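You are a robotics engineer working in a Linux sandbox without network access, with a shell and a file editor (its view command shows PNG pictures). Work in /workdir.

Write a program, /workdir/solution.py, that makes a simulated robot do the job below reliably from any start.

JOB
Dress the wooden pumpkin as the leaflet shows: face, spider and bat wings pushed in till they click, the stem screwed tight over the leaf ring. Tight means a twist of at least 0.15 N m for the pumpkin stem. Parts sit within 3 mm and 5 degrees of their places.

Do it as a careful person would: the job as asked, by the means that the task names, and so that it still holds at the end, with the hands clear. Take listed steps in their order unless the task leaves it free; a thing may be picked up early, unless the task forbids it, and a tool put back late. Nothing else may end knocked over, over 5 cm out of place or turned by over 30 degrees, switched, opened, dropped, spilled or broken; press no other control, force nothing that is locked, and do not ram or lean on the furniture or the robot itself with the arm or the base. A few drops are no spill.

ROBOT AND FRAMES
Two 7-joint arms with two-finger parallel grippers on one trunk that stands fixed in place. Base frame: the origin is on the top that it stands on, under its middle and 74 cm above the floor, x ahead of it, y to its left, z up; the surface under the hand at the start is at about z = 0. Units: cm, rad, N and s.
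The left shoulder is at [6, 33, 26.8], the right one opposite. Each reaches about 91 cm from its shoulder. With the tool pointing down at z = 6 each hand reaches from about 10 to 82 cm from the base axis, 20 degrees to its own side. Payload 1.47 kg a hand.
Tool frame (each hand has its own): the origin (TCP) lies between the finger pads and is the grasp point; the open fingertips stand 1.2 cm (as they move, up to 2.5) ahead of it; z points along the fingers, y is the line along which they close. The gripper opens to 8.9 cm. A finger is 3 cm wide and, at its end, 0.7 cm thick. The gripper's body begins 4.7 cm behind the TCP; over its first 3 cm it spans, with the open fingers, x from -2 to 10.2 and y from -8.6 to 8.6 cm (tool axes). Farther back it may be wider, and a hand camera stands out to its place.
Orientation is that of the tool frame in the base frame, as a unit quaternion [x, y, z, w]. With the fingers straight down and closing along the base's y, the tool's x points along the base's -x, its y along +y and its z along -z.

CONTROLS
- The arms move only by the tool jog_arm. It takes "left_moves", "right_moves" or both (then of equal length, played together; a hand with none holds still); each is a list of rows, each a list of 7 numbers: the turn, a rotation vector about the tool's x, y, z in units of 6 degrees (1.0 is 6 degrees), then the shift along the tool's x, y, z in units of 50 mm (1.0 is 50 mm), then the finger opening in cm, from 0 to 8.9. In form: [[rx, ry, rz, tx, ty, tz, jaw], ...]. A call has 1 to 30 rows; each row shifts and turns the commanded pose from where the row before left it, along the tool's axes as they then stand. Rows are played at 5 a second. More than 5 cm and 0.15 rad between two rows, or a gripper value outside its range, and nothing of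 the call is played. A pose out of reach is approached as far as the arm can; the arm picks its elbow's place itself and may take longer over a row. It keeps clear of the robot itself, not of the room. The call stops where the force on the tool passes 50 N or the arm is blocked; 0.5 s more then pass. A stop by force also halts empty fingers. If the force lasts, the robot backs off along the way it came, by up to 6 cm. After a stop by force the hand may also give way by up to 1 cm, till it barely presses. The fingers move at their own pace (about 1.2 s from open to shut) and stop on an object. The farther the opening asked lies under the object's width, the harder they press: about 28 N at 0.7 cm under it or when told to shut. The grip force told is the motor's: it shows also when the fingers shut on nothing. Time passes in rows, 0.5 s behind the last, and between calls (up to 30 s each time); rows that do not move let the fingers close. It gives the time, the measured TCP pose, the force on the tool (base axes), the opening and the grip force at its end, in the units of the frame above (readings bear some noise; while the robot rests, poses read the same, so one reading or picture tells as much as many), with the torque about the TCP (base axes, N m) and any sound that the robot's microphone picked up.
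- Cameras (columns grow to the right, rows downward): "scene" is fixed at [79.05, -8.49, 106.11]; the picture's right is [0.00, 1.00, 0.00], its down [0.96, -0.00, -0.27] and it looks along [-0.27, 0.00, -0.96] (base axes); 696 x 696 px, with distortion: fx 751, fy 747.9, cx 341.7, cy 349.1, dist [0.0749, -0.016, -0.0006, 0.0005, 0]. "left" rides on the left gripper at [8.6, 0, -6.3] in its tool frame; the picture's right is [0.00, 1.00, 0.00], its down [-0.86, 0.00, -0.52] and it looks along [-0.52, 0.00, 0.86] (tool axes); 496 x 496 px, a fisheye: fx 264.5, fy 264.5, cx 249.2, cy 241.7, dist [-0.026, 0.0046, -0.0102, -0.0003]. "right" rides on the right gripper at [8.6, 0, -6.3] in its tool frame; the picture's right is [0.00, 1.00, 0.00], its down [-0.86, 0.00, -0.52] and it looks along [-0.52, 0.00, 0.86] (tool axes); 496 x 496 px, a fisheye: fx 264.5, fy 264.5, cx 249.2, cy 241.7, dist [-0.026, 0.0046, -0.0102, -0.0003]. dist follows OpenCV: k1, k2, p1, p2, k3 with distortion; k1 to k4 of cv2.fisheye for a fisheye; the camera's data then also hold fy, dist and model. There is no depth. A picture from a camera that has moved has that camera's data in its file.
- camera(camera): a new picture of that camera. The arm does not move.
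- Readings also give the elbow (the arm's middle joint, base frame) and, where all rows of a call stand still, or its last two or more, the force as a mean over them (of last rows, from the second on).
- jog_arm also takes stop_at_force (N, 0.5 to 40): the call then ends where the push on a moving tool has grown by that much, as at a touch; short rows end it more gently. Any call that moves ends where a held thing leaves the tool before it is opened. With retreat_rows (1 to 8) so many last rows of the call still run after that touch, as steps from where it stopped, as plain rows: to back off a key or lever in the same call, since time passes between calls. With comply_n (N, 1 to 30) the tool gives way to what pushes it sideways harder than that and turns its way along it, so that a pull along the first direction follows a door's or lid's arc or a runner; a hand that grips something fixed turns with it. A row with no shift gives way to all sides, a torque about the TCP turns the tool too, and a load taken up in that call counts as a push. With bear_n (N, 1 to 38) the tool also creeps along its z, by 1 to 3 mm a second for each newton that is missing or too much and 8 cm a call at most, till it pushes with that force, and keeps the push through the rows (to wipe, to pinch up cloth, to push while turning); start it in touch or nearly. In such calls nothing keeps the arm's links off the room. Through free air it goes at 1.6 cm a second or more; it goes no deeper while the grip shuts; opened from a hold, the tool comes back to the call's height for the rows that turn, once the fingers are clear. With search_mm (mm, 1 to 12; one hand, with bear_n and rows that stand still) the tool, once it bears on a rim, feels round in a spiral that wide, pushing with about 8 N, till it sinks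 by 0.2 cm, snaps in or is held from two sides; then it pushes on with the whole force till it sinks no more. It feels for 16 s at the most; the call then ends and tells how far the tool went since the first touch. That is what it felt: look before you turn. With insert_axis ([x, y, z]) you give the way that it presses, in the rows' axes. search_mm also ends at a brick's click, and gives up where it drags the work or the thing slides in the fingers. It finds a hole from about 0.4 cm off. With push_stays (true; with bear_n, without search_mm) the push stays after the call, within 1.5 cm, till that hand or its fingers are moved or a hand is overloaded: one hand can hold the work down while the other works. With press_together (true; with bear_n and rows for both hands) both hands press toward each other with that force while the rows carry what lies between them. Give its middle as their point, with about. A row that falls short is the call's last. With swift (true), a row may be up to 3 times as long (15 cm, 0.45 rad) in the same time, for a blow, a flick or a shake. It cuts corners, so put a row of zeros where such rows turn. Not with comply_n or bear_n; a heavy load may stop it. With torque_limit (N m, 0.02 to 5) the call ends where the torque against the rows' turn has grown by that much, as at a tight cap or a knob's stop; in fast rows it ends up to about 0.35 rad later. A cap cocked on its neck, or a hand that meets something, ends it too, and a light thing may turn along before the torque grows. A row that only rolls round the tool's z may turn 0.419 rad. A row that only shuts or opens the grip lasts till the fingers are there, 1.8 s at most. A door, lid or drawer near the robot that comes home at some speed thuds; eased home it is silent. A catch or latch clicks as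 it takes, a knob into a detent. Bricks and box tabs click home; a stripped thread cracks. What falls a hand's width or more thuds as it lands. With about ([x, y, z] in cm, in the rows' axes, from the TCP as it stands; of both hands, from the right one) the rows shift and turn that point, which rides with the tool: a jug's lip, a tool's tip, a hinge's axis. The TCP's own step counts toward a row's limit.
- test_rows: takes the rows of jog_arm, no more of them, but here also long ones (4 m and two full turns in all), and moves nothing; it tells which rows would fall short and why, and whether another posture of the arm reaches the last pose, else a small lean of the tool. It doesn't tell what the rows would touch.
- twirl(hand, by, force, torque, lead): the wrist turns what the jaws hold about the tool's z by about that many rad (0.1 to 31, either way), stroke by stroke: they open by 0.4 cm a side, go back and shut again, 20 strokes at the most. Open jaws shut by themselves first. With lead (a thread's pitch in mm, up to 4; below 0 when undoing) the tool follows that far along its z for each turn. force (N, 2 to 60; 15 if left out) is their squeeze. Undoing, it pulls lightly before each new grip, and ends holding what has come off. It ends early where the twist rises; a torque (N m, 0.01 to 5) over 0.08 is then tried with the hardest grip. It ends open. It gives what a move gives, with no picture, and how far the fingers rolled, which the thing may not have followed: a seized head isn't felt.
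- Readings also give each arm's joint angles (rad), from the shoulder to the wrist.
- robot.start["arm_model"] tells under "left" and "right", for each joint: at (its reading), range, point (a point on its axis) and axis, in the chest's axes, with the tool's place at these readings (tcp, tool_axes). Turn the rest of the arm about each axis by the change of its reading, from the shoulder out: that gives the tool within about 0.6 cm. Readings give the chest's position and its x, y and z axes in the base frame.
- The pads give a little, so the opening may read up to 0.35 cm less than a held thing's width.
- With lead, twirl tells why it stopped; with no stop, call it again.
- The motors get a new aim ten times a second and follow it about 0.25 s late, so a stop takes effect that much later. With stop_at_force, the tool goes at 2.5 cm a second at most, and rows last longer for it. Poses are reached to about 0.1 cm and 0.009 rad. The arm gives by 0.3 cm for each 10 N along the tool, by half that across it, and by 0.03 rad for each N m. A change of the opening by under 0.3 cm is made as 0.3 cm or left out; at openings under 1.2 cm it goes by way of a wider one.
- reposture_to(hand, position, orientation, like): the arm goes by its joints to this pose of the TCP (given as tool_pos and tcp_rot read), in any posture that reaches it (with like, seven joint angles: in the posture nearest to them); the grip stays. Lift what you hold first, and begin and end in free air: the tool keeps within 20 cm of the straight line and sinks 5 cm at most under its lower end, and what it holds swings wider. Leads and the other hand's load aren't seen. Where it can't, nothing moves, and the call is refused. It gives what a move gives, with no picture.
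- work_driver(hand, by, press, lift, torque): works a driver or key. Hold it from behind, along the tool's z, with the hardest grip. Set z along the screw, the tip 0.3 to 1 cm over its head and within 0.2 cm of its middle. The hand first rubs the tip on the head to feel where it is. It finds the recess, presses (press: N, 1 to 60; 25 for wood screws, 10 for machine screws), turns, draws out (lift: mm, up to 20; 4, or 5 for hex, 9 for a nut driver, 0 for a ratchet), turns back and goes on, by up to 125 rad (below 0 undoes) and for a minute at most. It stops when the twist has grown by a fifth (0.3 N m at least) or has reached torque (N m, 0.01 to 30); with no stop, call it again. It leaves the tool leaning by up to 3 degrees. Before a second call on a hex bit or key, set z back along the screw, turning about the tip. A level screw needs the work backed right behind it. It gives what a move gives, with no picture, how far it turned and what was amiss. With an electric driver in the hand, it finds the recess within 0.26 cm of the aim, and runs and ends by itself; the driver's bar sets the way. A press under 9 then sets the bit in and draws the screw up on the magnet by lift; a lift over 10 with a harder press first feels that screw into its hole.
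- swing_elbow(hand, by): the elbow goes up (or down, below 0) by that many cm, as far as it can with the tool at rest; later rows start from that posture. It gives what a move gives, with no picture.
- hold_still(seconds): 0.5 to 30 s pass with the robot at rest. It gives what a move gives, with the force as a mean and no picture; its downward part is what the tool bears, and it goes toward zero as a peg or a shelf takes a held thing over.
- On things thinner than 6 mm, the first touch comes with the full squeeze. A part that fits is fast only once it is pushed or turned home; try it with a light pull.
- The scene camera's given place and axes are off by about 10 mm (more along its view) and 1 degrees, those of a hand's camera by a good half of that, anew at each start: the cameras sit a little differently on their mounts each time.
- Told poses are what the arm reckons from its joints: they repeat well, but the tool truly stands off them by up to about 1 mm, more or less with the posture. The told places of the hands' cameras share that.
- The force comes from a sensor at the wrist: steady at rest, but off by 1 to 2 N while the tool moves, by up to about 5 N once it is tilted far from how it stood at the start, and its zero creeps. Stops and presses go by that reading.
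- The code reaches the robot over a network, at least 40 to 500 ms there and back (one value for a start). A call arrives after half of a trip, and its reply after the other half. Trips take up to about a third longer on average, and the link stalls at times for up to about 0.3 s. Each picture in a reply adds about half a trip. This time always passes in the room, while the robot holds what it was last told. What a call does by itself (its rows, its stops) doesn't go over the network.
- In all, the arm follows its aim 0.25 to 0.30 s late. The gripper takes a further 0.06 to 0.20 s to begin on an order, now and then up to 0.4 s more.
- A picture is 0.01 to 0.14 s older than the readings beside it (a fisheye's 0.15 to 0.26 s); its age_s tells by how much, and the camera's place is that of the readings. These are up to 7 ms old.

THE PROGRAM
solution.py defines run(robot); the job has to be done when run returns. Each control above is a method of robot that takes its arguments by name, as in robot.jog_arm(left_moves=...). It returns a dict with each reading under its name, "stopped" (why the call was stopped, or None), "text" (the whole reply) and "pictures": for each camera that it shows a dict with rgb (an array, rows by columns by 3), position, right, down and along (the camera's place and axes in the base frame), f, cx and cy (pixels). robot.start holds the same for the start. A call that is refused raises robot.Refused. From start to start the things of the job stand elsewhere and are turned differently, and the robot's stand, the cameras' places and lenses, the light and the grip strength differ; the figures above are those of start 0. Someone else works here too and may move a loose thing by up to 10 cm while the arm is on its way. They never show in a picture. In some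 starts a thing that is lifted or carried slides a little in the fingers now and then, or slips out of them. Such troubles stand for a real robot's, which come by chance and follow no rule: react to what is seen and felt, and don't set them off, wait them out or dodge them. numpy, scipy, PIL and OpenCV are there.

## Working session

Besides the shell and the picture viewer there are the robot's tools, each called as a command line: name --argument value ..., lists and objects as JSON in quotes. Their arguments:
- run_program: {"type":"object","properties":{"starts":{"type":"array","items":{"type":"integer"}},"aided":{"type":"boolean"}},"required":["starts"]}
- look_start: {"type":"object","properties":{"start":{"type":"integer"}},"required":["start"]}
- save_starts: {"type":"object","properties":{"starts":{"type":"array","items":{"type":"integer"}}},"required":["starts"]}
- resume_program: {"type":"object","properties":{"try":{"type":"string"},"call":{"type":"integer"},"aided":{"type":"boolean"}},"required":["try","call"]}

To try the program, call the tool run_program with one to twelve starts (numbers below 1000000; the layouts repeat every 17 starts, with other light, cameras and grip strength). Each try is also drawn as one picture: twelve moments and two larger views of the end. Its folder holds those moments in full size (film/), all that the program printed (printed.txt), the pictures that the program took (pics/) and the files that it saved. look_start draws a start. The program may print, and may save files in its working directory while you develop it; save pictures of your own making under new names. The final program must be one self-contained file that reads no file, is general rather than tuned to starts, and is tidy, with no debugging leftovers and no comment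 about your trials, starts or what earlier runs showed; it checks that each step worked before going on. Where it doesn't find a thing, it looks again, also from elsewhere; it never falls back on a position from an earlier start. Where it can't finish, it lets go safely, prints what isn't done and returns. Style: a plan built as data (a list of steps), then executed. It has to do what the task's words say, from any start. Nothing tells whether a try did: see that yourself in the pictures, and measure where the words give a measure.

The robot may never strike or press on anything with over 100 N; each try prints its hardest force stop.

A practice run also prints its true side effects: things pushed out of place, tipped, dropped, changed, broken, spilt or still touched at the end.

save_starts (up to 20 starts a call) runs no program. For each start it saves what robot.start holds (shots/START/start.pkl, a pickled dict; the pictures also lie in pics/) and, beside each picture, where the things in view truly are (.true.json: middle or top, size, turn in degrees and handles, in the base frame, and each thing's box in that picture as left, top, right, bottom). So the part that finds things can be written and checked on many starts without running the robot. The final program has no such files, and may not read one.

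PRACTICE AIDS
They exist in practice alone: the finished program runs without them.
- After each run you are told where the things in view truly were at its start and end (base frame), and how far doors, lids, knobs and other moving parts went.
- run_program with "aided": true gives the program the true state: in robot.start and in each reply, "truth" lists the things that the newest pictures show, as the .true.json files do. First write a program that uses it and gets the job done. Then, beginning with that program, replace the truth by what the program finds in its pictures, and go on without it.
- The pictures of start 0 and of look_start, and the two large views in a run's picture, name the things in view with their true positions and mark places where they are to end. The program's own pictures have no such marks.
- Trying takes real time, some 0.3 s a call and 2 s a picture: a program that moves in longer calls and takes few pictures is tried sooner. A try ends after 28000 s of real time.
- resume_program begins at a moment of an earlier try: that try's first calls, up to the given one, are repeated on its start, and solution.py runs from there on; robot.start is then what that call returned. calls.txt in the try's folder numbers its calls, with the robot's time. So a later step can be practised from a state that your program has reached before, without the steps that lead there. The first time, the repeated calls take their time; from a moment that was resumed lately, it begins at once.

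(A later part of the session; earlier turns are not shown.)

```bash
cd /workdir/dev; cat m50_rig.py m60_scout.py
```

```text
# ---------------------------------------------------------------- the robot in its room

PICTURE_AGE = 0.35
EMPTY = 0.3
PARKED = (0.45, -0.39, -0.45, 2.15, -0.17, 1.36)
BARE = np.zeros((0, 4))


class Setback(Exception):
    """A step did not work out; it may be tried again."""


class Thing:
    """Something on the table. While a hand carries it, its pose is relative to that hand's tool."""

    def __init__(self, kind, shape, place):
        self.kind, self.shape, self.pose = kind, shape, place
        self.carrier = None


class Rig:
    """Moves the robot, keeping it clear of the things that it knows of."""

    def __init__(self, robot):
        self.robot = robot
        self.reading = robot.start
        chest = pose(np.array(robot.start["chest axes"]).T, robot.start["chest position"])
        self.arms = {hand: Arm(robot.start["arm_model"][hand], chest) for hand in HANDS}
        self.jaw = dict.fromkeys(HANDS, WIDE)
        self.mount = dict.fromkeys(HANDS, MOUNT)
        self.sightings = {hand: [] for hand in HANDS}
        self.things = []
        self.settled = True
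        self.clicked = False
        self.setbacks = 0
        self.random = np.random.default_rng(0)
        posts = [(0, 0, 6.0, 120)] + [(*arm.shoulder[:2], 7.0, 18) for arm in self.arms.values()]
        self.stand = Shape([(UNKNOWN, lathe([(r, 0), (r, top)], 8) + (x, y, 0)) for x, y, r, top in posts], 2)

    # -- readings

    def call(self, name, **arguments):
        self.reading = getattr(self.robot, name)(**arguments)
        self.settled = False
        self.clicked |= any("heard" in line and "snap" in line for line in self.reading["text"].splitlines())
        for hand in HANDS:
            if self.load(hand) and self.opening(hand) < EMPTY:
                self.lose(self.load(hand), "has slipped out")
        return self.reading

    def told_tool(self, hand):
        R = Rotation.from_quat(self.reading[f"{hand}_tcp_rot"]).as_matrix()
        return pose(R, self.reading[f"{hand}_tool_pos"])

    def tool(self, hand):
        """The tool's pose, with the readings' offset from the hand camera's place taken out."""
        T = self.told_tool(hand)
        if not self.sightings[hand]:
            return T
        told, seen = np.array(self.sightings[hand][-20:]).transpose(1, 0, 2, 3)
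        if np.allclose(T[:3, :3], told[-1, :3, :3], atol=0.003) and gap(T, told[-1])[0] < 0.025:
            return seen[-1]
        lean = turn_vector(seen[:, :3, :3] @ told[:, :3, :3].transpose(0, 2, 1)).mean(0)
        return pose(turn(lean) @ T[:3, :3], T[:3, 3] + (seen - told)[:, :3, 3].mean(0))

    def joints(self, hand):
        return np.array(self.reading[f"{hand}_joint angles"])

    def opening(self, hand):
        return self.reading[f"{hand}_grip_width"]

    def force(self, hand):
        return np.array(self.reading.get(f"{hand}_mean force", self.reading[f"{hand}_contact_force"]))

    def felt(self, hand, zero):
        """How the force on a tool has changed, in its own axes."""
        return (self.force(hand) - zero) @ self.tool(hand)[:3, :3]

    def picture(self, hand):
        if not self.settled:
            time.sleep(PICTURE_AGE)
            self.settled = True
        view = View(self.robot.camera(camera=hand)["pictures"][hand], self.mount[hand])
        self.sightings[hand].append((self.told_tool(hand), view.tool))
        view.covers = [solid for each in HANDS for solid in self.hand_solids(each)]
        return view

    # -- what is where

    def lose(self, thing, why):
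        """Forget where a thing is, so that it will be sought anew."""
        self.things.remove(thing)
        if thing.kind == "pumpkin":
            reach = np.hypot(*thing.shape.corners[:, :2].T).max() + 10
            self.things.append(Thing("unseen", Shape([(UNKNOWN, prism(disc(reach), 0, 14.5))], 2), thing.pose))
        raise Setback(f"the {thing.kind} {why}")

    def place_of(self, thing):
        return self.tool(thing.carrier) @ thing.pose if thing.carrier else thing.pose

    def load(self, hand):
        return next((thing for thing in self.things if thing.carrier == hand), None)

    def solids(self, *but):
        return [(thing.shape, thing.pose) for thing in self.things if thing.carrier is None and thing not in but]

    def hand_solids(self, hand):
        load, tool = self.load(hand), self.tool(hand)
        return [(gripper(self.opening(hand)), tool)] + ([(load.shape, tool @ load.pose)] if load else [])

    def bulk(self, hand):
        balls, load = hand_balls(self.opening(hand)), self.load(hand)
        if load is None:
            return balls
        cells = np.unique(np.round(load.shape.skin / 1.2), axis=0) * 1.2
        return np.vstack([balls, np.c_[apply(load.pose, cells), np.full(len(cells), 0.6)]])

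    def clearance(self, hand, tools, solids=None):
        """How far a hand and its load would stay from the things, or from other solids, at each of the tool poses."""
        balls = self.bulk(hand)
        return room_round(solids or self.solids(), carry(tools, balls[:, :3]), balls[:, 3]).min(-1)

    def room(self, hand, q, balls, partner=None):
        """How far an arm in the postures q stays from the things, from itself and from the other arm."""
        centres, radii = self.arms[hand].balls(q, balls)
        room = np.min([room_round(solids, centres[:, k:], radii[k:]).min(1)
                       for solids, k in ((self.solids(), 1), ([(self.stand, np.eye(4))], 6))], 0)
        partner = self.joints(other(hand)) if partner is None else partner
        theirs, sizes = self.arms[other(hand)].balls(partner, self.bulk(other(hand)))
        apart = cdist(centres.reshape(-1, 3), theirs[0]) - sizes
        room = np.minimum(room, (apart.min(1).reshape(len(centres), -1) - radii).min(1))
        inner, outer = slice(0, 14), slice(len(Arm.BULK) - 2, None)
        own = np.linalg.norm(centres[:, inner, None] - centres[:, None, outer], axis=3)
        return np.minimum(room, (own - radii[inner, None] - radii[outer] + 2.0).min((1, 2)))

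    # -- planning

    def whims(self, options):
        """Chance costs, so that a step is not tried in the same way again after a setback."""
        return self.random.uniform(0, min(0.7 * self.setbacks, 3), len(options))

    def postures(self, hand, paths, penalties=0.0, partner=None):
        """For each list of tool poses: the cost and the best posture from which the arm can follow it."""
        arm, now = self.arms[hand], self.joints(hand)
        paths, penalties = np.array(paths), np.broadcast_to(penalties, len(paths))
        costs, best = np.full(len(paths), np.inf), np.zeros((len(paths), 7))
        tried = np.argsort(penalties, kind="stable")[:np.clip(np.isfinite(penalties).sum(), 1, 200)]
        which, starts = arm.reach(paths[tried, 0], now)
        if not len(which):
            return costs, best
        which, q, worst = tried[which], starts, np.zeros(len(which))
        for k in range(paths.shape[1]):
            q, good = arm.solve(paths[which, k], q, 6 if k else 1)
            room = self.room(hand, q, BARE, partner)
            worst = np.maximum(worst, np.where(good & (room > 0.5), arm.strain(q)[0] + 0.2 * (3 - room), np.inf))
        worst += 0.08 * np.abs(starts - now).max(1) + penalties[which]
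        for i in np.argsort(-worst):
            costs[which[i]], best[which[i]] = worst[i], starts[i]
        return costs, best

    def route(self, hand, goal, shunned):
        """Postures that lead to the goal through free air; none if no such way was found."""
        arm, start, balls = self.arms[hand], self.joints(hand), self.bulk(hand)
        ends = np.array([start, goal])
        tools, tight = arm.forward(ends), self.room(hand, ends, balls) - 0.25
        tight = np.minimum(tight, 1.1 * tight)
        nodes = [ends]
        for up, back, aside in ((0, 5, 0), (6, 0, 0), (4, 10, 0), (14, 0, 0), (8, 5, 10), (22, 0, 5), (14, 5, 22)):
            raised = shift((0, aside * side_of(hand), up)) @ tools @ shift(-back * Z)
            nodes.append(arm.solve(raised, ends, 8)[0])
        for end in ends:
            nodes += [[np.r_[PARKED, end[6]]], [np.r_[end[0], -0.2, end[2], 1.7, 0, 1.5, end[6]]]]
        mix = self.random.uniform(size=(40, 1))
        nodes.append(mix * start + (1 - mix) * goal + self.random.normal((0, -0.3, 0, -0.2, 0, 0.2, 0), 0.3, (40, 7)))
        nodes = np.vstack(nodes)
        nodes[2:] = np.clip(nodes[2:], arm.low + 0.12, arm.high - 0.12)
        nodes = np.vstack([ends, nodes[2:][self.room(hand, nodes[2:], balls) > 2.0]])

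        def passable(i, j):
            count = int(np.abs(nodes[j] - nodes[i]) @ (60, 60, 45, 55, 25, 27, 11) / 2.0) + 3
            share = np.linspace(0, 1, count)[:, None]
            q = nodes[i] * (1 - share) + nodes[j] * share
            tcp = arm.forward(q)[:, :3, 3]
            if tcp[:, 2].min() < tcp[[0, -1], 2].min() - 3 or tcp[:, 0].max() > max(62, *tcp[[0, -1], 0] + 1):
                return False
            if np.linalg.norm(tcp - tcp[0] * (1 - share) - tcp[-1] * share, axis=1).max() > 15:
                return False
            away = np.linalg.norm(tcp[:, None] - tools[:, :3, 3], axis=2)
            return (self.room(hand, q, balls) > np.minimum(1.5, (tight + 0.15 * away).min(1))).all()

        drops = 0.03 * bool(self.load(hand)) * arm.forward(nodes)[:, 2, 3]
        costs = np.abs(nodes[:, None] - nodes).max(2) + 1.2 + drops[:, None] + drops
        costs[0, 1] = costs[1, 0] = 0 if shunned else costs[0, 1]
        costs *= self.random.uniform(1, 1 + shunned, costs.shape)
        checked = set()
        for _ in range(400):
            before = dijkstra(costs, indices=0, return_predecessors=True)[1]
            if before[1] < 0:
                break
            path = [1]
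            while path[0]:
                path.insert(0, before[path[0]])
            for leg in zip(path, path[1:]):
                if leg not in checked and not passable(*leg):
                    costs[leg] = costs[leg[::-1]] = 0
                    break
                checked.add(leg)
            else:
                return nodes[path[1:]]
        return []

    # -- moving

    def legs(self, hand, route):
        """The postures to go through. A part is carried in short legs, which keeps the pace gentle."""
        for a, b in zip([self.joints(hand), *route], route):
            tcp = self.arms[hand].forward(np.linspace(a, b, 9))[:, :3, 3]
            length = np.linalg.norm(np.diff(tcp, axis=0), axis=1).sum() + 3 * abs(b[6] - a[6])
            yield from np.linspace(a, b, 2 + int(length / 7))[1:] if self.load(hand) else [b]

    def travel(self, hand, goal):
        """Take an arm to a posture."""
        for attempt in range(4):
            route = self.route(hand, goal, attempt)
            with contextlib.suppress(self.robot.Refused):
                for q in self.legs(hand, route):
                    T = self.arms[hand].forward(q)[0]
                    turned = Rotation.from_matrix(T[:3, :3]).as_quat().tolist()
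                    if self.call("reposture_to", hand=hand, position=T[:3, 3].tolist(), orientation=turned,
                                 like=q.tolist())["stopped"]:
                        raise Setback(f"the {hand} arm was stopped on its way")
                if len(route):
                    return
        raise Setback(f"the {hand} arm finds no free way")

    def go(self, hand, paths, penalties=0.0):
        """Go to the beginning of the easiest of several tool paths; tells which one that is."""
        costs, postures = self.postures(hand, paths, penalties + self.whims(paths) / 2)
        for best in np.argsort(costs)[:np.isfinite(costs).sum()]:
            if self.room(hand, postures[best], self.bulk(hand))[0] > 0.2:
                self.travel(hand, postures[best])
                return best
        raise Setback(f"the {hand} arm cannot get there")

    def jog(self, hand, *steps, pace=2.0, spin_pace=0.12, rest=0, **options):
        """Move a tool through steps, each a pose relative to the one before; tells whether it got through."""
        rows = []
        for step in steps:
            vector = turn_vector(step)
            count = int(np.ceil(max(np.linalg.norm(step[:3, 3]) / pace, np.linalg.norm(vector) / spin_pace, 1e-6)))
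            rows += [[*vector / count / np.radians(6), *turn(-vector * i / count) @ step[:3, 3] / count / 5]
                     for i in range(count)]
        rows = [[*map(float, row), float(self.jaw[hand])] for row in rows + [[0] * 6] * rest]
        for done in range(0, len(rows), 30):
            if self.call("jog_arm", **{f"{hand}_moves": rows[done:done + 30]}, **options)["stopped"]:
                return False
        return True

    def glide(self, hand, *goals, **options):
        """Move a tool in straight lines through poses, with nothing expected in its way."""
        poses = np.array([self.tool(hand), *goals])
        room = self.room(hand, self.arms[hand].solve(poses, np.tile(self.joints(hand), (len(poses), 1)), 8)[0], BARE)
        if room.min() < min(room[0] - 0.2, 0.0):
            raise Setback(f"the {hand} arm has no room to go on")
        if not self.jog(hand, *[inv(a) @ b for a, b in zip(poses, goals)], **options):
            raise Setback(f"the {hand} hand was stopped: {self.reading['stopped']}")
        if np.any(np.array(gap(self.tool(hand), goals[-1])) > (0.5, 0.05)):
            raise Setback(f"the {hand} hand fell short")

    def set_jaw(self, hand, opening):
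        if opening != self.jaw[hand]:
            self.jaw[hand] = opening
            self.jog(hand, rest=1)
        return self.opening(hand)

    def ease(self, hand, zero, slight=2.5):
        """Give way until the tool presses only slightly."""
        for _ in range(6):
            if np.linalg.norm(self.felt(hand, zero)) > slight:
                self.jog(hand, shift(0.03 * self.felt(hand, zero)), rest=2)

    def let_go(self, hand, back=5.0, way=-Z):
        """Stop pressing, open the fingers a little and draw them back."""
        self.ease(hand, 0.0, 7.0)
        load = self.load(hand)
        if load:
            load.pose, load.carrier = self.place_of(load), None
        if not self.jaw[hand]:
            self.set_jaw(hand, min(max(self.opening(hand), 0.5) + LETTING_GO, WIDE))
        goal = self.tool(hand) @ shift(back * way)
        for _ in range(3):
            if self.jog(hand, inv(self.tool(hand)) @ goal, pace=1.0):
                break

    def park(self, hand):
        """Bring a hand out of the way of the other."""
        if np.abs(self.joints(hand) - self.parked(hand)).max() > 0.2:
            self.travel(hand, self.parked(hand))

    def parked(self, hand):
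        return np.r_[PARKED, np.clip(self.joints(hand)[6], -2, 2)]
# ---------------------------------------------------------------- keeping track of things

# Tool poses from which the left hand's camera overlooks its half of the table: place, heading and lean.
TOUR = [((52, 34, 24), 0, 0), ((50, 24, 20), 130, -25), ((48, 12, 27), 20, -10), ((47, 20, 20), -70, -25)]


class Scout(Rig):
    """Finds the things with the hands' cameras, and finds them again."""

    def __init__(self, robot):
        super().__init__(robot)
        self.fitted = ()
        self.hints = []
        unseen = {"leaflet": np.vstack([box((11,), (-23, 23), (0, 27)), box((15, 28), (-30, 30), (0, 27))]),
                  "unseen": box((10, 80), (-70, 70), (0, 14.5))}
        self.things = [Thing(kind, Shape([(UNKNOWN, block)], 2), np.eye(4)) for kind, block in unseen.items()]

    def all_of(self, *kinds):
        return [thing for thing in self.things if thing.kind in kinds]

    def placed(self, *kinds):
        return [(thing.shape, thing.pose) for thing in self.all_of(*kinds)]

    def replace(self, kinds, things):
        self.things = [thing for thing in self.things if thing.kind not in kinds] + things

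    def note(self, kind, *poses):
        """Replace what is known of a kind of furniture, if it was found."""
        found = [Thing(kind, SHAPES[kind], T) for T in poses if T is not None]
        if len(found) >= len(self.all_of(kind)):
            self.replace([kind], found)

    @property
    def pumpkin(self):
        return self.all_of("pumpkin")[0]

    @property
    def boards(self):
        return [thing.pose for thing in self.all_of("board")]

    def loose_kinds(self):
        """The kinds of the parts that should be lying about."""
        kinds = collections.Counter(kind_of(name) for name in SEATS if name not in self.fitted)
        return list((kinds - collections.Counter(thing.kind for thing in self.things if thing.carrier)).elements())

    def tour(self, hand, stray):
        """Pictures of a hand's half of the table; with stray, from other places than usual."""
        views, side = [], side_of(hand)
        self.set_jaw(hand, WIDE)
        for place, yaw, lean in TOUR:
            strays = stray * self.random.uniform((-8, -8, -3, -1.5), (8, 18, 3, 1.5), (1 + 5 * stray, 4))
            paths = [[downward((place + off[:3]) * (1, side, 1), side * np.radians(yaw) + off[3])
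                      @ spin(-Y * np.radians(lean))] for off in strays]
            with contextlib.suppress(Setback):
                self.go(hand, paths)
                views.append(self.picture(hand))
        self.park(hand)
        if self.mount[hand] is MOUNT and len(views) > 2:
            mount, support = calibrate(views, gripper(self.opening(hand)))
            dbg('mount', hand, p6(inv(MOUNT) @ mount), support)  #D
            if support > 0.5:
                self.mount[hand] = mount
                for view in views:
                    view.place = view.tool @ mount
        return views if self.mount[hand] is not MOUNT else []

    def survey(self):
        """Look over the table, and once more from elsewhere if something is missing.

        While a hand holds a part, the other one only seeks the pumpkin.
        """
        for hand in HANDS:
            self.park(hand)
        views, wanted = [], self.loose_kinds()
        hands = [hand for hand in HANDS if not self.load(hand)]
        for stray in (0, 1):
            views += [view for hand in hands for view in self.tour(hand, stray)]
            if len(views) < 3:
                continue
            if len(hands) == 2:
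                self.note("leaflet", find_leaflet(views))
                self.note("bin", find_bin(views, self.placed("leaflet")))
            place = find_pumpkin(self.fitted, views, self.placed("leaflet", "bin"))
            if place is None:
                continue
            self.replace(("pumpkin", "unseen"), [Thing("pumpkin", pumpkin_shape(self.fitted), place)])
            if len(hands) == 1:
                break
            covers = [*self.placed("leaflet", "bin", "pumpkin"), (self.stand, np.eye(4))]
            self.note("board", *find_boards(views, covers))
            found = find_parts(wanted, views + self.hints, covers, self.boards) if wanted else []
            self.replace(PARTS, [Thing(each.kind, SHAPES[each.kind], each.pose) for each in found if each])
            dbg('survey', *['%s %s' % (t.kind, t.pose[:2, 3].round()) for t in self.things])  #D
            if all(found):
                break
        self.hints = []
        if not self.all_of("pumpkin"):
            raise Setback("the pumpkin is not to be seen")

    def look_at(self, hand, point, earlier=()):
        """A close picture of a point, from another side than the earlier ones."""
        tools = np.array([downward(point + heading(yaw) * out + Z * up, yaw)
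                          for yaw, out, up in box(np.arange(12) * np.pi / 6, (0, 4), (8, 11, 15, 19))])
        eyes = (tools @ MOUNT)[:, :3, 3]
        ways, far = unit(eyes - point), np.linalg.norm(eyes - point, axis=1)
        seen = first_hit(self.placed("leaflet", "bin", "pumpkin", "board"), point + 0.3 * Z, ways)[0] > far
        penalties = 0.08 * far + sum(3 * ramp(ways @ unit(view.eye - point), 0.65, 1) for view in earlier)
        self.go(hand, tools[:, None], penalties + 6 * ~seen + unless(self.clearance(hand, tools) > 1.5))
        return self.picture(hand)

    def locate(self, part):
        """Look closely at a loose part until it is plain how it lies; gives the pictures."""
        point, views = apply(part.pose, part.shape.head), []
        hand = HANDS[int(point[1] < 0)]
        alike = {kind for kind in self.loose_kinds() if PARTS[kind] == PARTS[part.kind]}
        self.park(other(hand))
        self.set_jaw(hand, 4.0)
        for count in range(1, 5):
            views.append(self.look_at(hand, point, views))
            seen = identify(point, alike, views, self.solids(part), self.boards) if count > 1 else []
            dbg('identify', part.kind, *['%s %.2f/%.2f %d' % (s.kind, s.merit, s.support, np.degrees(np.arccos(np.clip(s.pose[2, 2], -1, 1)))) for s in seen[:5]])  #D
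            if not seen or seen[0].merit < 0.15 or seen[0].support < 0.45:
                continue
            best = seen[0]
            rival = max([each.merit for each in seen if differ(each, best)], default=0.0)
            if best.kind == part.kind and (rival < 0.7 * best.merit or count == 4):
                part.pose = best.pose
                return views
        self.hints += views
        return self.lose(part, "is not where it was")

    def follow(self, part, hand, views):
        """Make sure from where a hand is that a loose part has not moved, and refine its place."""
        view = self.picture(hand)
        alone = refit(part.kind, part.pose, [view], self.solids(part), 0.15)
        dbg('follow', alone.support, alone.length, p6(inv(part.pose) @ alone.pose))  #D
        if alone.length > 40 and (alone.support < 0.3 or gap(alone.pose, part.pose)[0] > 0.6):
            raise Setback(f"the {part.kind} has moved")
        views[:] = [each.showing(part.shape, 0.1) for each in views] + [view]
        part.pose = refit(part.kind, part.pose, views, self.solids(part), 0.15).pose

    def check_pumpkin(self, views):
        """Refine the pumpkin's pose."""
        pumpkin = self.pumpkin
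        covers, fits = self.solids(pumpkin), []
        for swings in ((0, -0.15, 0.15), (-0.45, -0.3, 0.3, 0.45)):
            fits += [fit_pumpkin(self.fitted, pumpkin.pose @ spin(swing * Z), views, covers) for swing in swings]
            fit = max(fits, key=lambda each: each.support ** 2 * each.length)
            if fit.support > 0.55:
                break
        dbg('pumpkin', fit.support, fit.length, len(fits), p6(inv(pumpkin.pose) @ fit.pose)[[0, 1, 5]], true_of('wooden', fit.pose))  #D
        if fit.support < 0.25:
            self.lose(pumpkin, "is not where it was")
        pumpkin.pose = fit.pose

    def check_load(self, part, views):
        """Refine how a part sits in its hand, from a picture of that hand and maybe one of the other."""
        tool = self.tool(part.carrier)
        views = [view.showing(part.shape, slack) for view, slack in zip(views, (0.02, 0.15))]
        pivot = tool @ shift(apply(part.pose, part.shape.head))

        def slid(x, z, tilt, play=0.06):
            guess = pivot @ pose(turn(Y * tilt), (x, 0, z)) @ inv(pivot) @ tool @ part.pose
            return fit_outline(part.shape, guess, views, (0.15, 0.04, 0.15, 0.01, play, 0.01), tool[:3, :3],
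                               self.solids(), centre=part.shape.head)

        firm, loose = slid(0, 0, 0, 0.003), slid(0, 0, 0)
        fit = loose if loose.support > firm.support + (0.04 if len(views) > 1 else 0.12) else firm
        if fit.support < 0.5:
            fits = [fit] + [slid(*slide) for slide in box((0, -0.5, 0.5), (0, -0.5, 0.5), (0, -0.35, 0.35))[1:]]
            usual = np.median([each.length for each in fits]) + 1
            fit = max(fits, key=lambda each: each.support * min(each.length / usual, 1) + 0.12 * (each is fits[0]))
        dbg('load', part.kind, fit.support, fit.length, fit is firm, p6(inv(pivot) @ fit.pose @ inv(tool @ part.pose) @ pivot)[[0, 2, 4]], true_of(part.kind, fit.pose))  #D
        if fit.support > 0.3:
            agreement, turned = spider_turn(fit.pose, views, self.solids(), 0.25) if part.kind == "spider" else (0, None)
            part.pose = inv(tool) @ (turned if agreement > 0.35 else fit.pose)
        return fit.support > 0.3
```

```bash
cd /workdir/dev; cat m70_carry.py m45_grip.py
```

```text
# ---------------------------------------------------------------- getting a part into a hand


class Carrier(Scout):
    """Picks parts up and changes its grip until they can be fitted."""

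    def grasp(self, hand, width):
        """Shut the fingers; tells whether they met something of about the expected width."""
        dbg('grasp', hand, width, self.set_jaw(hand, 0.0))  #D
        return abs(self.set_jaw(hand, 0.0) - width) < 0.25 + 0.04 * width

    def can_fit(self, name, tool, width, held=False):
        return seat_room(name, self.fitted, tool, width, held).max() > (-0.1 if held else 0.15)

    def fitting_grips(self, name):
        options = grips(kind_of(name))
        options = cheapest(options[options.fitting], 24)
        return options[[self.can_fit(name, each.tool, each.width) for each in options]]

    def ways_to_pick(self, part, name):
        """The grips that have room where a part lies, with costs that count in what has to follow them."""
        options, solids = grips(part.kind), self.solids(part)
        tools = part.pose @ options.tool
        options = options[(tools[:, 2, 2] < -0.42) & (np.abs(tools[:, 2, 1]) < 0.3)]
        options = options[hand_room(solids, part.pose @ options.tool, options.width) > 0.15]
        tools = part.pose @ options.tool
        room = hand_room(solids, shift(0.5 * Z) @ tools, options.opening)
        options.cost += 4 * ramp(room, 0.65, 0.1) ** 2 + 1.5 * (1 + tools[:, 2, 2]) + 2 * np.abs(tools[:, 2, 1])
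        options, finals = options[room > 0.12], self.fitting_grips(name)
        direct, passing, rest = (cheapest(options[some], 40) for some in (options.fitting, options.passing, ...))
        direct = direct[[self.can_fit(name, each.tool, each.width) for each in direct]]
        passing = passing[[len(takeovers(finals, each.tool, each.width)) > 0 for each in passing]]
        passing.cost += 1.5 + finals.cost.min()
        rest.cost += 7.0 + finals.cost.min()
        dbg('ways', part.kind, *['%d %.1f' % (len(a), a.cost.min(initial=99)) for a in (direct, passing, rest)])  #D
        return np.concatenate([direct, passing, rest]).view(np.recarray)

    def drag_out(self, part):
        """Draw a hemmed-in part into the open, with the shut fingers resting lightly on it."""
        solids, skin = self.solids(part), apply(part.pose, part.shape.skin)
        top = skin[skin[:, 2] > skin[:, 2].max() - 0.1].mean(0)
        lengths = np.arange(10)
        pulls = np.array([np.outer(lengths, heading(k * np.pi / 8)) for k in range(16)])
        tracks = apply(part.pose, part.shape.corners) + pulls[:, :, None] + 0.4 * Z
        space = np.min([each.distance(apply(inv(T), tracks)).min(2) for each, T in solids], 0)
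        rubbing = np.maximum(np.minimum(space[:, :1], 0.3) - np.minimum.accumulate(space, 1), 0)
        edgeward = np.maximum(top[0] + pulls[..., 0] - max(top[0], 60), 0)
        merits = np.minimum(space, 3.5) - 0.1 * lengths - 5 * rubbing - 2 * edgeward - self.whims(pulls)[:, None]
        pull = shift(pulls[:, 2:].reshape(-1, 3)[merits[:, 2:].argmax()])
        tools = np.array([downward(top, yaw) @ spin(Y * lean) @ shift(-fingertip(0) * Z)
                          for yaw in np.arange(16) * np.pi / 8 for lean in (0, -0.25, 0.25)])
        paths = np.stack([shift(4 * Z) @ tools, tools, pull @ tools], 1)
        room = np.min([hand_room(solids, paths[:, k], 0.0) for k in range(3)], 0)
        hand = HANDS[int(top[1] < 0)]
        self.set_jaw(hand, 0.0)
        tool = tools[self.go(hand, paths, 20 * tools[:, 2, 2] - 3 * np.minimum(room, 0.6))]
        self.glide(hand, shift(Z) @ tool)
        down, along = -tool[2, :3], pull[:3, 3] @ tool[:3, :3]
        self.jog(hand, shift(1.4 * down), pace=0.1, stop_at_force=2)
        self.jog(hand, shift(along), pace=0.25, bear_n=2)
        self.jog(hand, shift(-4 * down), pace=0.5)
        part.pose = pull @ part.pose
        dbg('dragged', pull[:3, 3], (self.picture(hand), true_of(part.kind, part.pose))[1])  #D

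    def pick_up(self, part, name):
        views = self.locate(part)
        options = self.ways_to_pick(part, name)
        tools, lift = part.pose @ options.tool, shift(2.5 * Z)
        paths = np.stack([tools @ shift(-6 * Z), tools @ shift(-3 * Z), tools, lift @ tools, lift @ tools @ shift(-3 * Z)], 1)
        free = np.all([hand_room(self.solids(part), paths[:, k], options.opening) > least
                       for k, least in ((0, 0.35), (1, 0.1), (3, 0.1), (4, 0.1))], 0)
        if not free.any():
            self.drag_out(part)
            raise Setback(f"the fingers had no room round the {part.kind}")
        penalties = options.cost + unless(free) + self.whims(options)
        plans = [self.postures(hand, paths, penalties, self.parked(other(hand)))[0] for hand in HANDS]
        which, best = np.unravel_index(np.argmin(plans), np.shape(plans))
        hand, grip = HANDS[which], options[best]
        dbg('pick', hand, np.min(plans), grip.cost, 'fit', grip.fitting, 'pass', grip.passing, grip.width, grip.opening, grip.tool[:3, 2], 'lean %d' % np.degrees(np.arccos(-paths[best, 0, 2, 2] * .9999)), true_of(part.kind, part.pose))  #D
        self.park(other(hand))
        self.set_jaw(hand, grip.opening)
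        self.go(hand, paths[[best]], plans[which][best])
        for back, care in ((2.5, {}), (0.0, {"stop_at_force": 8})):
            self.follow(part, hand, views)
            self.glide(hand, part.pose @ grip.tool @ shift(-back * Z), pace=1.0, **care)
        if not self.grasp(hand, grip.width):
            raise Setback(f"the fingers missed the {part.kind}")
        part.carrier, part.pose, self.hints = hand, inv(grip.tool), []
        raised = lift @ self.tool(hand)
        self.glide(hand, raised, raised @ shift(-3 * Z), pace=0.8)

    def meeting(self, part, options):
        """Where the hands can best meet: the taker's grip, and the giver's and the taker's posture."""
        giver, taker = part.carrier, other(part.carrier)
        ways = [heading(side_of(giver) * np.radians(yaw)) * np.cos(pitch) - Z * np.sin(pitch)
                for yaw, pitch in ((90, 0), (90, 0.4), (90, 0.8), (55, 0.3), (55, 0.8))]
        takes = np.array([pose(frame(way, Z), place) @ spin(Z * k * np.pi / 4)
                          for place in box([47], (-14, 0, 14), (15, 21, 27)) for way in ways for k in range(8)])
        takes = np.stack([takes @ shift(-6 * Z), takes], 1)
        free = self.clearance(taker, takes).min(1) > 2.0
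        costs, far = self.postures(taker, takes, unless(free) + 0.04 * takes[:, 1, 2, 3], self.parked(giver))
        gives = (takes[:, None, 1] @ np.linalg.inv(part.pose @ options.tool)).reshape(-1, 4, 4)
        gives = np.stack([gives, gives @ shift(-5 * Z)], 1)
        costs = (costs[:, None] + options.cost + self.whims(options)).ravel()
        costs += unless((gives[:, 0, 2, 2] < 0.1) & (gives[:, 0, 1, 2] * side_of(giver) < 0.1) & (gives[:, 0, 0, 2] > -0.3))
        rows = np.isfinite(costs)
        costs[rows] += unless(self.clearance(giver, gives[rows]).min(1) > 2.0)
        costs, near = self.postures(giver, gives, costs, self.parked(taker))
        for i in np.argsort(costs)[:np.isfinite(costs).sum()]:
            take, option = divmod(i, len(options))
            if self.room(taker, far[take], self.bulk(taker), near[i])[0] > 1.0:
                dbg('meeting', costs[i], takes[take, 1, :3, 3], takes[take, 1, :3, 2], gives[i, 0, :3, 2])  #D
                return options[option], near[i], far[take]
        return None

    def hand_over(self, part, name):
        """Pass a part to the other hand, if that leads toward a grip that can fit it."""
        giver, taker = part.carrier, other(part.carrier)
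        held, finals = (inv(part.pose), self.opening(giver)), self.fitting_grips(name)
        options = takeovers(finals, *held)
        if not len(options):
            options = grips(part.kind)
            options = cheapest(takeovers(options[options.passing & (options.cost < 1.8)], *held), 40)
            options = options[[len(takeovers(finals, each.tool, each.width)) > 0 for each in options]]
        plan = self.meeting(part, options[:24]) if len(options) else None
        if plan is None:
            return False
        grip, *postures = plan
        self.park(taker)
        self.set_jaw(taker, grip.opening)
        for hand, posture in zip((giver, taker), postures):
            self.travel(hand, posture)
        for back, care in ((2.2, {}), (0.0, {"stop_at_force": 6})):
            if not self.check_load(part, [self.picture(giver), self.picture(taker)]):
                self.let_go(taker)
                return False
            self.glide(taker, self.place_of(part) @ grip.tool @ shift(-back * Z), pace=1.0, **care)
        if not self.grasp(taker, grip.width):
            raise Setback(f"the {taker} hand missed the {part.kind}")
        part.carrier, part.pose = taker, inv(grip.tool)
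        self.let_go(giver)
        self.check_load(part, [self.picture(taker), self.picture(giver)])
        self.park(giver)
        return True

    def put_down(self, part):
        """Lay a held part on a free place."""
        hand, shape = part.carrier, part.shape
        self.park(other(hand))
        places = box(np.arange(36, 57, 2), np.arange(-46, 47, 2), [0])
        beside = beside_boards(places, self.boards)
        inside = np.max([beside_boards(places + 4 * heading(k * np.pi / 4), self.boards) for k in range(8)], 0) < 0
        places = (places + BOARD_TOP * inside[:, None] * Z)[inside | (beside > 5)]
        others = self.solids(*self.all_of("board"))
        space = np.min([each.distance(apply(inv(T), places + 2 * Z)) for each, T in others], axis=0)
        places = places[np.argsort(0.05 * np.abs(places[:, 1] - 28 * side_of(hand)) - np.minimum(space, 9))[:6]]
        stances = [pose(frame(-down, (0.7, 0.5, 0.3)).T) for down in shape.rests]
        stances = [shift(-apply(T, shape.corners)[:, 2].min() * Z) @ T for T in stances]
        poses = np.array([upright(x, y, k * np.pi / 4, z) @ T for T in stances for x, y, z in places for k in range(8)])
        for drop in (0.1, 0.6, 1.5, 3.0):
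            tools = shift(drop * Z) @ poses @ inv(part.pose)
            free = hand_room(self.solids(), tools, self.opening(hand) + LETTING_GO) > 0.15
            if (free & (tools[:, 2, 2] < -0.45)).any():
                break
        standing = 1.5 * np.maximum(poses[:, 2, 2], 0) if part.kind in PEGGED else -3 * poses[:, 2, 2]
        heights = np.repeat([apply(T, shape.head)[2] for T in stances], len(poses) // len(stances))
        penalties = unless(free) + tools[:, 2, 2] + heights + standing
        best = self.go(hand, np.stack([shift(4 * Z) @ tools, tools], 1), penalties)
        self.jog(hand, inv(self.tool(hand)) @ tools[best], pace=0.4, stop_at_force=4)
        self.let_go(hand)

    def fetch(self, name):
        """Get the part for a seat into a hand, held so that it can be fitted."""
        kind = kind_of(name)
        if not self.all_of(kind) or not self.all_of("pumpkin"):
            self.survey()
        if not self.all_of(kind):
            raise Setback(f"no {kind} is to be seen")
        part = max(self.all_of(kind), key=lambda each: bool(each.carrier) + self.random.uniform(0, 0.5))
        for _ in range(5):
            if not part.carrier:
                self.pick_up(part, name)
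            seen = self.check_load(part, [self.picture(part.carrier)])
            tool, width = inv(part.pose), self.opening(part.carrier)
            if seen and tool[2, 2] < -0.75 and self.can_fit(name, tool, width, held=True):
                return part
            if not seen or not self.hand_over(part, name):
                self.put_down(part)
        raise Setback(f"no good grip on the {kind} was had")
# ---------------------------------------------------------------- ways to hold a part

# A block inside a part that the pads can press from two sides: the closing axis and the ranges of x, y and z.
# One that meets the pads only with its corners costs extra.
Pinch = collections.namedtuple("Pinch", "axis x y z cost", defaults=[0.0])


def peg_pinches(x, y, top):
    return [Pinch(axis, (-x, x), (-y, y), (-PEG_LENGTH, high)) for axis, high in ((X, 0), (Y, 0), (Z, top))]


def round_pinch(radius, low, high):
    return Pinch(X, (-radius, radius), (0, 0), (low, high))


PINCHES = {
    "nose": [Pinch(Y, (-0.36, 0.36), (-0.89, 0.89), (0, 1.3)), *peg_pinches(0.48, 0.33, 1.35)],
    "mouth": [Pinch(X, (-2.79, 2.79), (0.1, 1.1), (0, 1.3)), Pinch(Y, (-0.3, 0.3), (-1.2, 1.2), (0, 1.3)),
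              *[Pinch(Z, (1.6 * s, 2.6 * s), (0, 0.7), (0, 1.35)) for s in (-1, 1)], *peg_pinches(0.88, 0.34, 1.35)],
    "eye": [round_pinch(1.33, 0, 1.2), round_pinch(0.49, -PEG_LENGTH, 0), peg_pinches(0.33, 0.33, 1.35)[2]],
    "spider": [round_pinch(1.29, 0, 1.1), round_pinch(0.49, -PEG_LENGTH, 0), peg_pinches(0.25, 0.25, 1.9)[2]],
    "wing": [Pinch(X, (-0.6, 0.6), (-0.6, 1.2), (1.5, 4.5)), Pinch(Y, (-0.57, 0.57), (-1.95, 2.8), (3.0, 3.6), 2.0),
             peg_pinches(0.38, 0.57, 0)[1]],
    "ring": [round_pinch(2.82, 0, RING_HEIGHT)],
    "stem": [round_pinch(1.25, 1.8, STEM_HEIGHT), round_pinch(1.36, 0, 1.4)],
}
# How high over a part's base the fingers have to stay while they fit it.
FREE_FOOT = {**dict.fromkeys(PEGGED, 0.33), "wing": 1.2, "ring": 0.17, "stem": 1.7}
# In how many ways a part may be turned on its seat.
TURNS = {**dict.fromkeys(PEGGED, 1), "eye": 24, "ring": 6, "stem": 12}
LETTING_GO = 0.9
GRIP = np.dtype([("tool", float, (4, 4)), ("width", float), ("opening", float), ("cost", float),
                 ("fitting", bool), ("passing", bool)])


def rate_grip(kind, block, width, tool):
    """The cost of a grip on a block, and whether it may serve to fit the part or to pass it on; None if it is none."""
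    tip = fingertip(width)
    x, y, z = apply(inv(tool), SHAPES[kind].skin).T
    beside = np.maximum(np.abs(x) - PAD, z - tip)[np.abs(y) > width / 2 + 0.1].min(initial=1.0)
    if beside < 0.27 or z.min() < -4.0:
        return None
    x, _, z = apply(inv(tool), block).T
    inset = np.minimum(PAD - np.abs(x), tip - z)
    if inset.max() < 0.38:
        return None
    span = np.hypot(np.ptp(x[inset > 0.1]), np.ptp(z[inset > 0.1]))
    heights = apply(tool, box((-PAD, PAD), (-width / 2, width / 2), (tip - 4, tip)))[:, 2]
    fitting = heights.min() > FREE_FOOT[kind] and tool[2, 2] < -0.85
    cost = 2 * ramp(inset.max(), 0.8, 0.3) + 2 * ramp(span, 1.2, 0.2) + 0.8 * ramp(beside, 0.55, 0.27)
    cost += 0.2 * abs(x.mean()) - 0.15 * span
    passing = heights.max() < FREE_FOOT[kind] - 0.4
    hindrance = 2.5 * np.hypot(*tool[:2, 2]) if fitting else 1.5 * ramp(heights.min(), -0.1, -0.6) * (not passing)
    return cost + hindrance, fitting, passing


@functools.lru_cache(maxsize=None)
def grips(kind):
    """Tool poses, in a part's frame, in which the fingers hold it."""
    rows = []
    for axis, *ranges, own_cost in PINCHES[kind]:
        block = np.unique(box(*[np.linspace(*ends, 9) for ends in ranges]), axis=0)
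        width = np.ptp(block @ axis)
        level = pose(frame(np.roll(axis, 1), np.roll(axis, 2)), block.mean(0))
        rolls = [spin(Z * k * np.pi / 12) for k in range(12 if kind in ROUND and axis[0] else 1)]
        for angle, aside, depth in box(np.arange(24) * np.pi / 12, (-1.3, -1, -0.6, 0, 0.6, 1, 1.3),
                                       (-0.15, 0.05, 0.26, 0.5, 0.8, 1.3)):
            tool = level @ spin(Y * angle) @ shift((aside, 0, depth - fingertip(width)))
            rating = rate_grip(kind, block, width, tool)
            if rating:
                cost, *uses = rating
                rows += [(roll @ tool * (flip, flip, 1, 1), width, width + slack, own_cost + cost + extra, *uses)
                         for roll in rolls for flip in (1, -1) for slack, extra in ((1.4, 0.0), (0.7, 0.8))]
    return np.array(rows, GRIP).view(np.recarray)


def cheapest(options, count):
    """The cheapest grips, only one for each way of turning the hand."""
    options = options[np.argsort(options.cost, kind="stable")]
    looks = np.round(options.tool[:, :3, :3].reshape(-1, 9) * 9.3).astype(int)
    return options[np.sort(np.unique(looks, axis=0, return_index=True)[1])[:count]]


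def seats_of(name):
    count = TURNS[kind_of(name)]
    return np.array([SEATS[name] @ spin(Z * 2 * np.pi * k / count) for k in range(count)])


def facing(T):
    """The heading of a pose's z axis."""
    return np.arctan2(T[1, 2], T[0, 2])


def handle(fitted):
    """The TCP's height and the width where the pumpkin is held from above."""
    width = 2.7 if "stem" in fitted else 1.0
    return CROWN + RING_HEIGHT * ("leaf ring" in fitted) + 0.25 + fingertip(width), width


def seat_room(name, fitted, tool, width, held=False):
    """For each turn of a part on its seat, how far the hand stays from the pumpkin and the hand that holds that.

    A grip that is already held is judged more mildly than one that is only planned.
    """
    tools = seats_of(name) @ shift(0.4 * held * Z) @ tool
    pumpkin = [(pumpkin_shape(tuple(each for each in fitted if each != name)), np.eye(4))]
    room = np.minimum(hand_room(pumpkin, tools, width), hand_room(pumpkin, tools, width + LETTING_GO))
    if name in HOLES:
        height, thickness = handle(fitted)
        holders = [downward(height * Z, facing(SEATS[name]) + side * np.pi / 2) for side in (-1, 1)]
        beside = np.max([hand_room([(gripper(thickness), T)], tools, width) for T in holders], 0)
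        over_boards = hand_room([], shift(-BOARD_TOP * Z) @ tools, width)
        room = np.min([room, beside - 0.7, over_boards - 0.7], 0)
    return np.where(tools[:, 2, 2] < (-0.1 if held else -0.25), room, -1.0)


def takeovers(options, tool, width):
    """Those of the grips with which a second hand can take a part that is held with the given tool pose."""
    aloft = shift(50 * Z)
    giver = [(gripper(opening), aloft @ tool) for opening in (width, width + LETTING_GO)]
    room = np.min([hand_room(giver, aloft @ options.tool @ shift(-back * Z), opening)
                   for back, opening in ((0, options.width), (0, options.opening), (3, options.opening))], axis=0)
    return options[room > 0.35]
```

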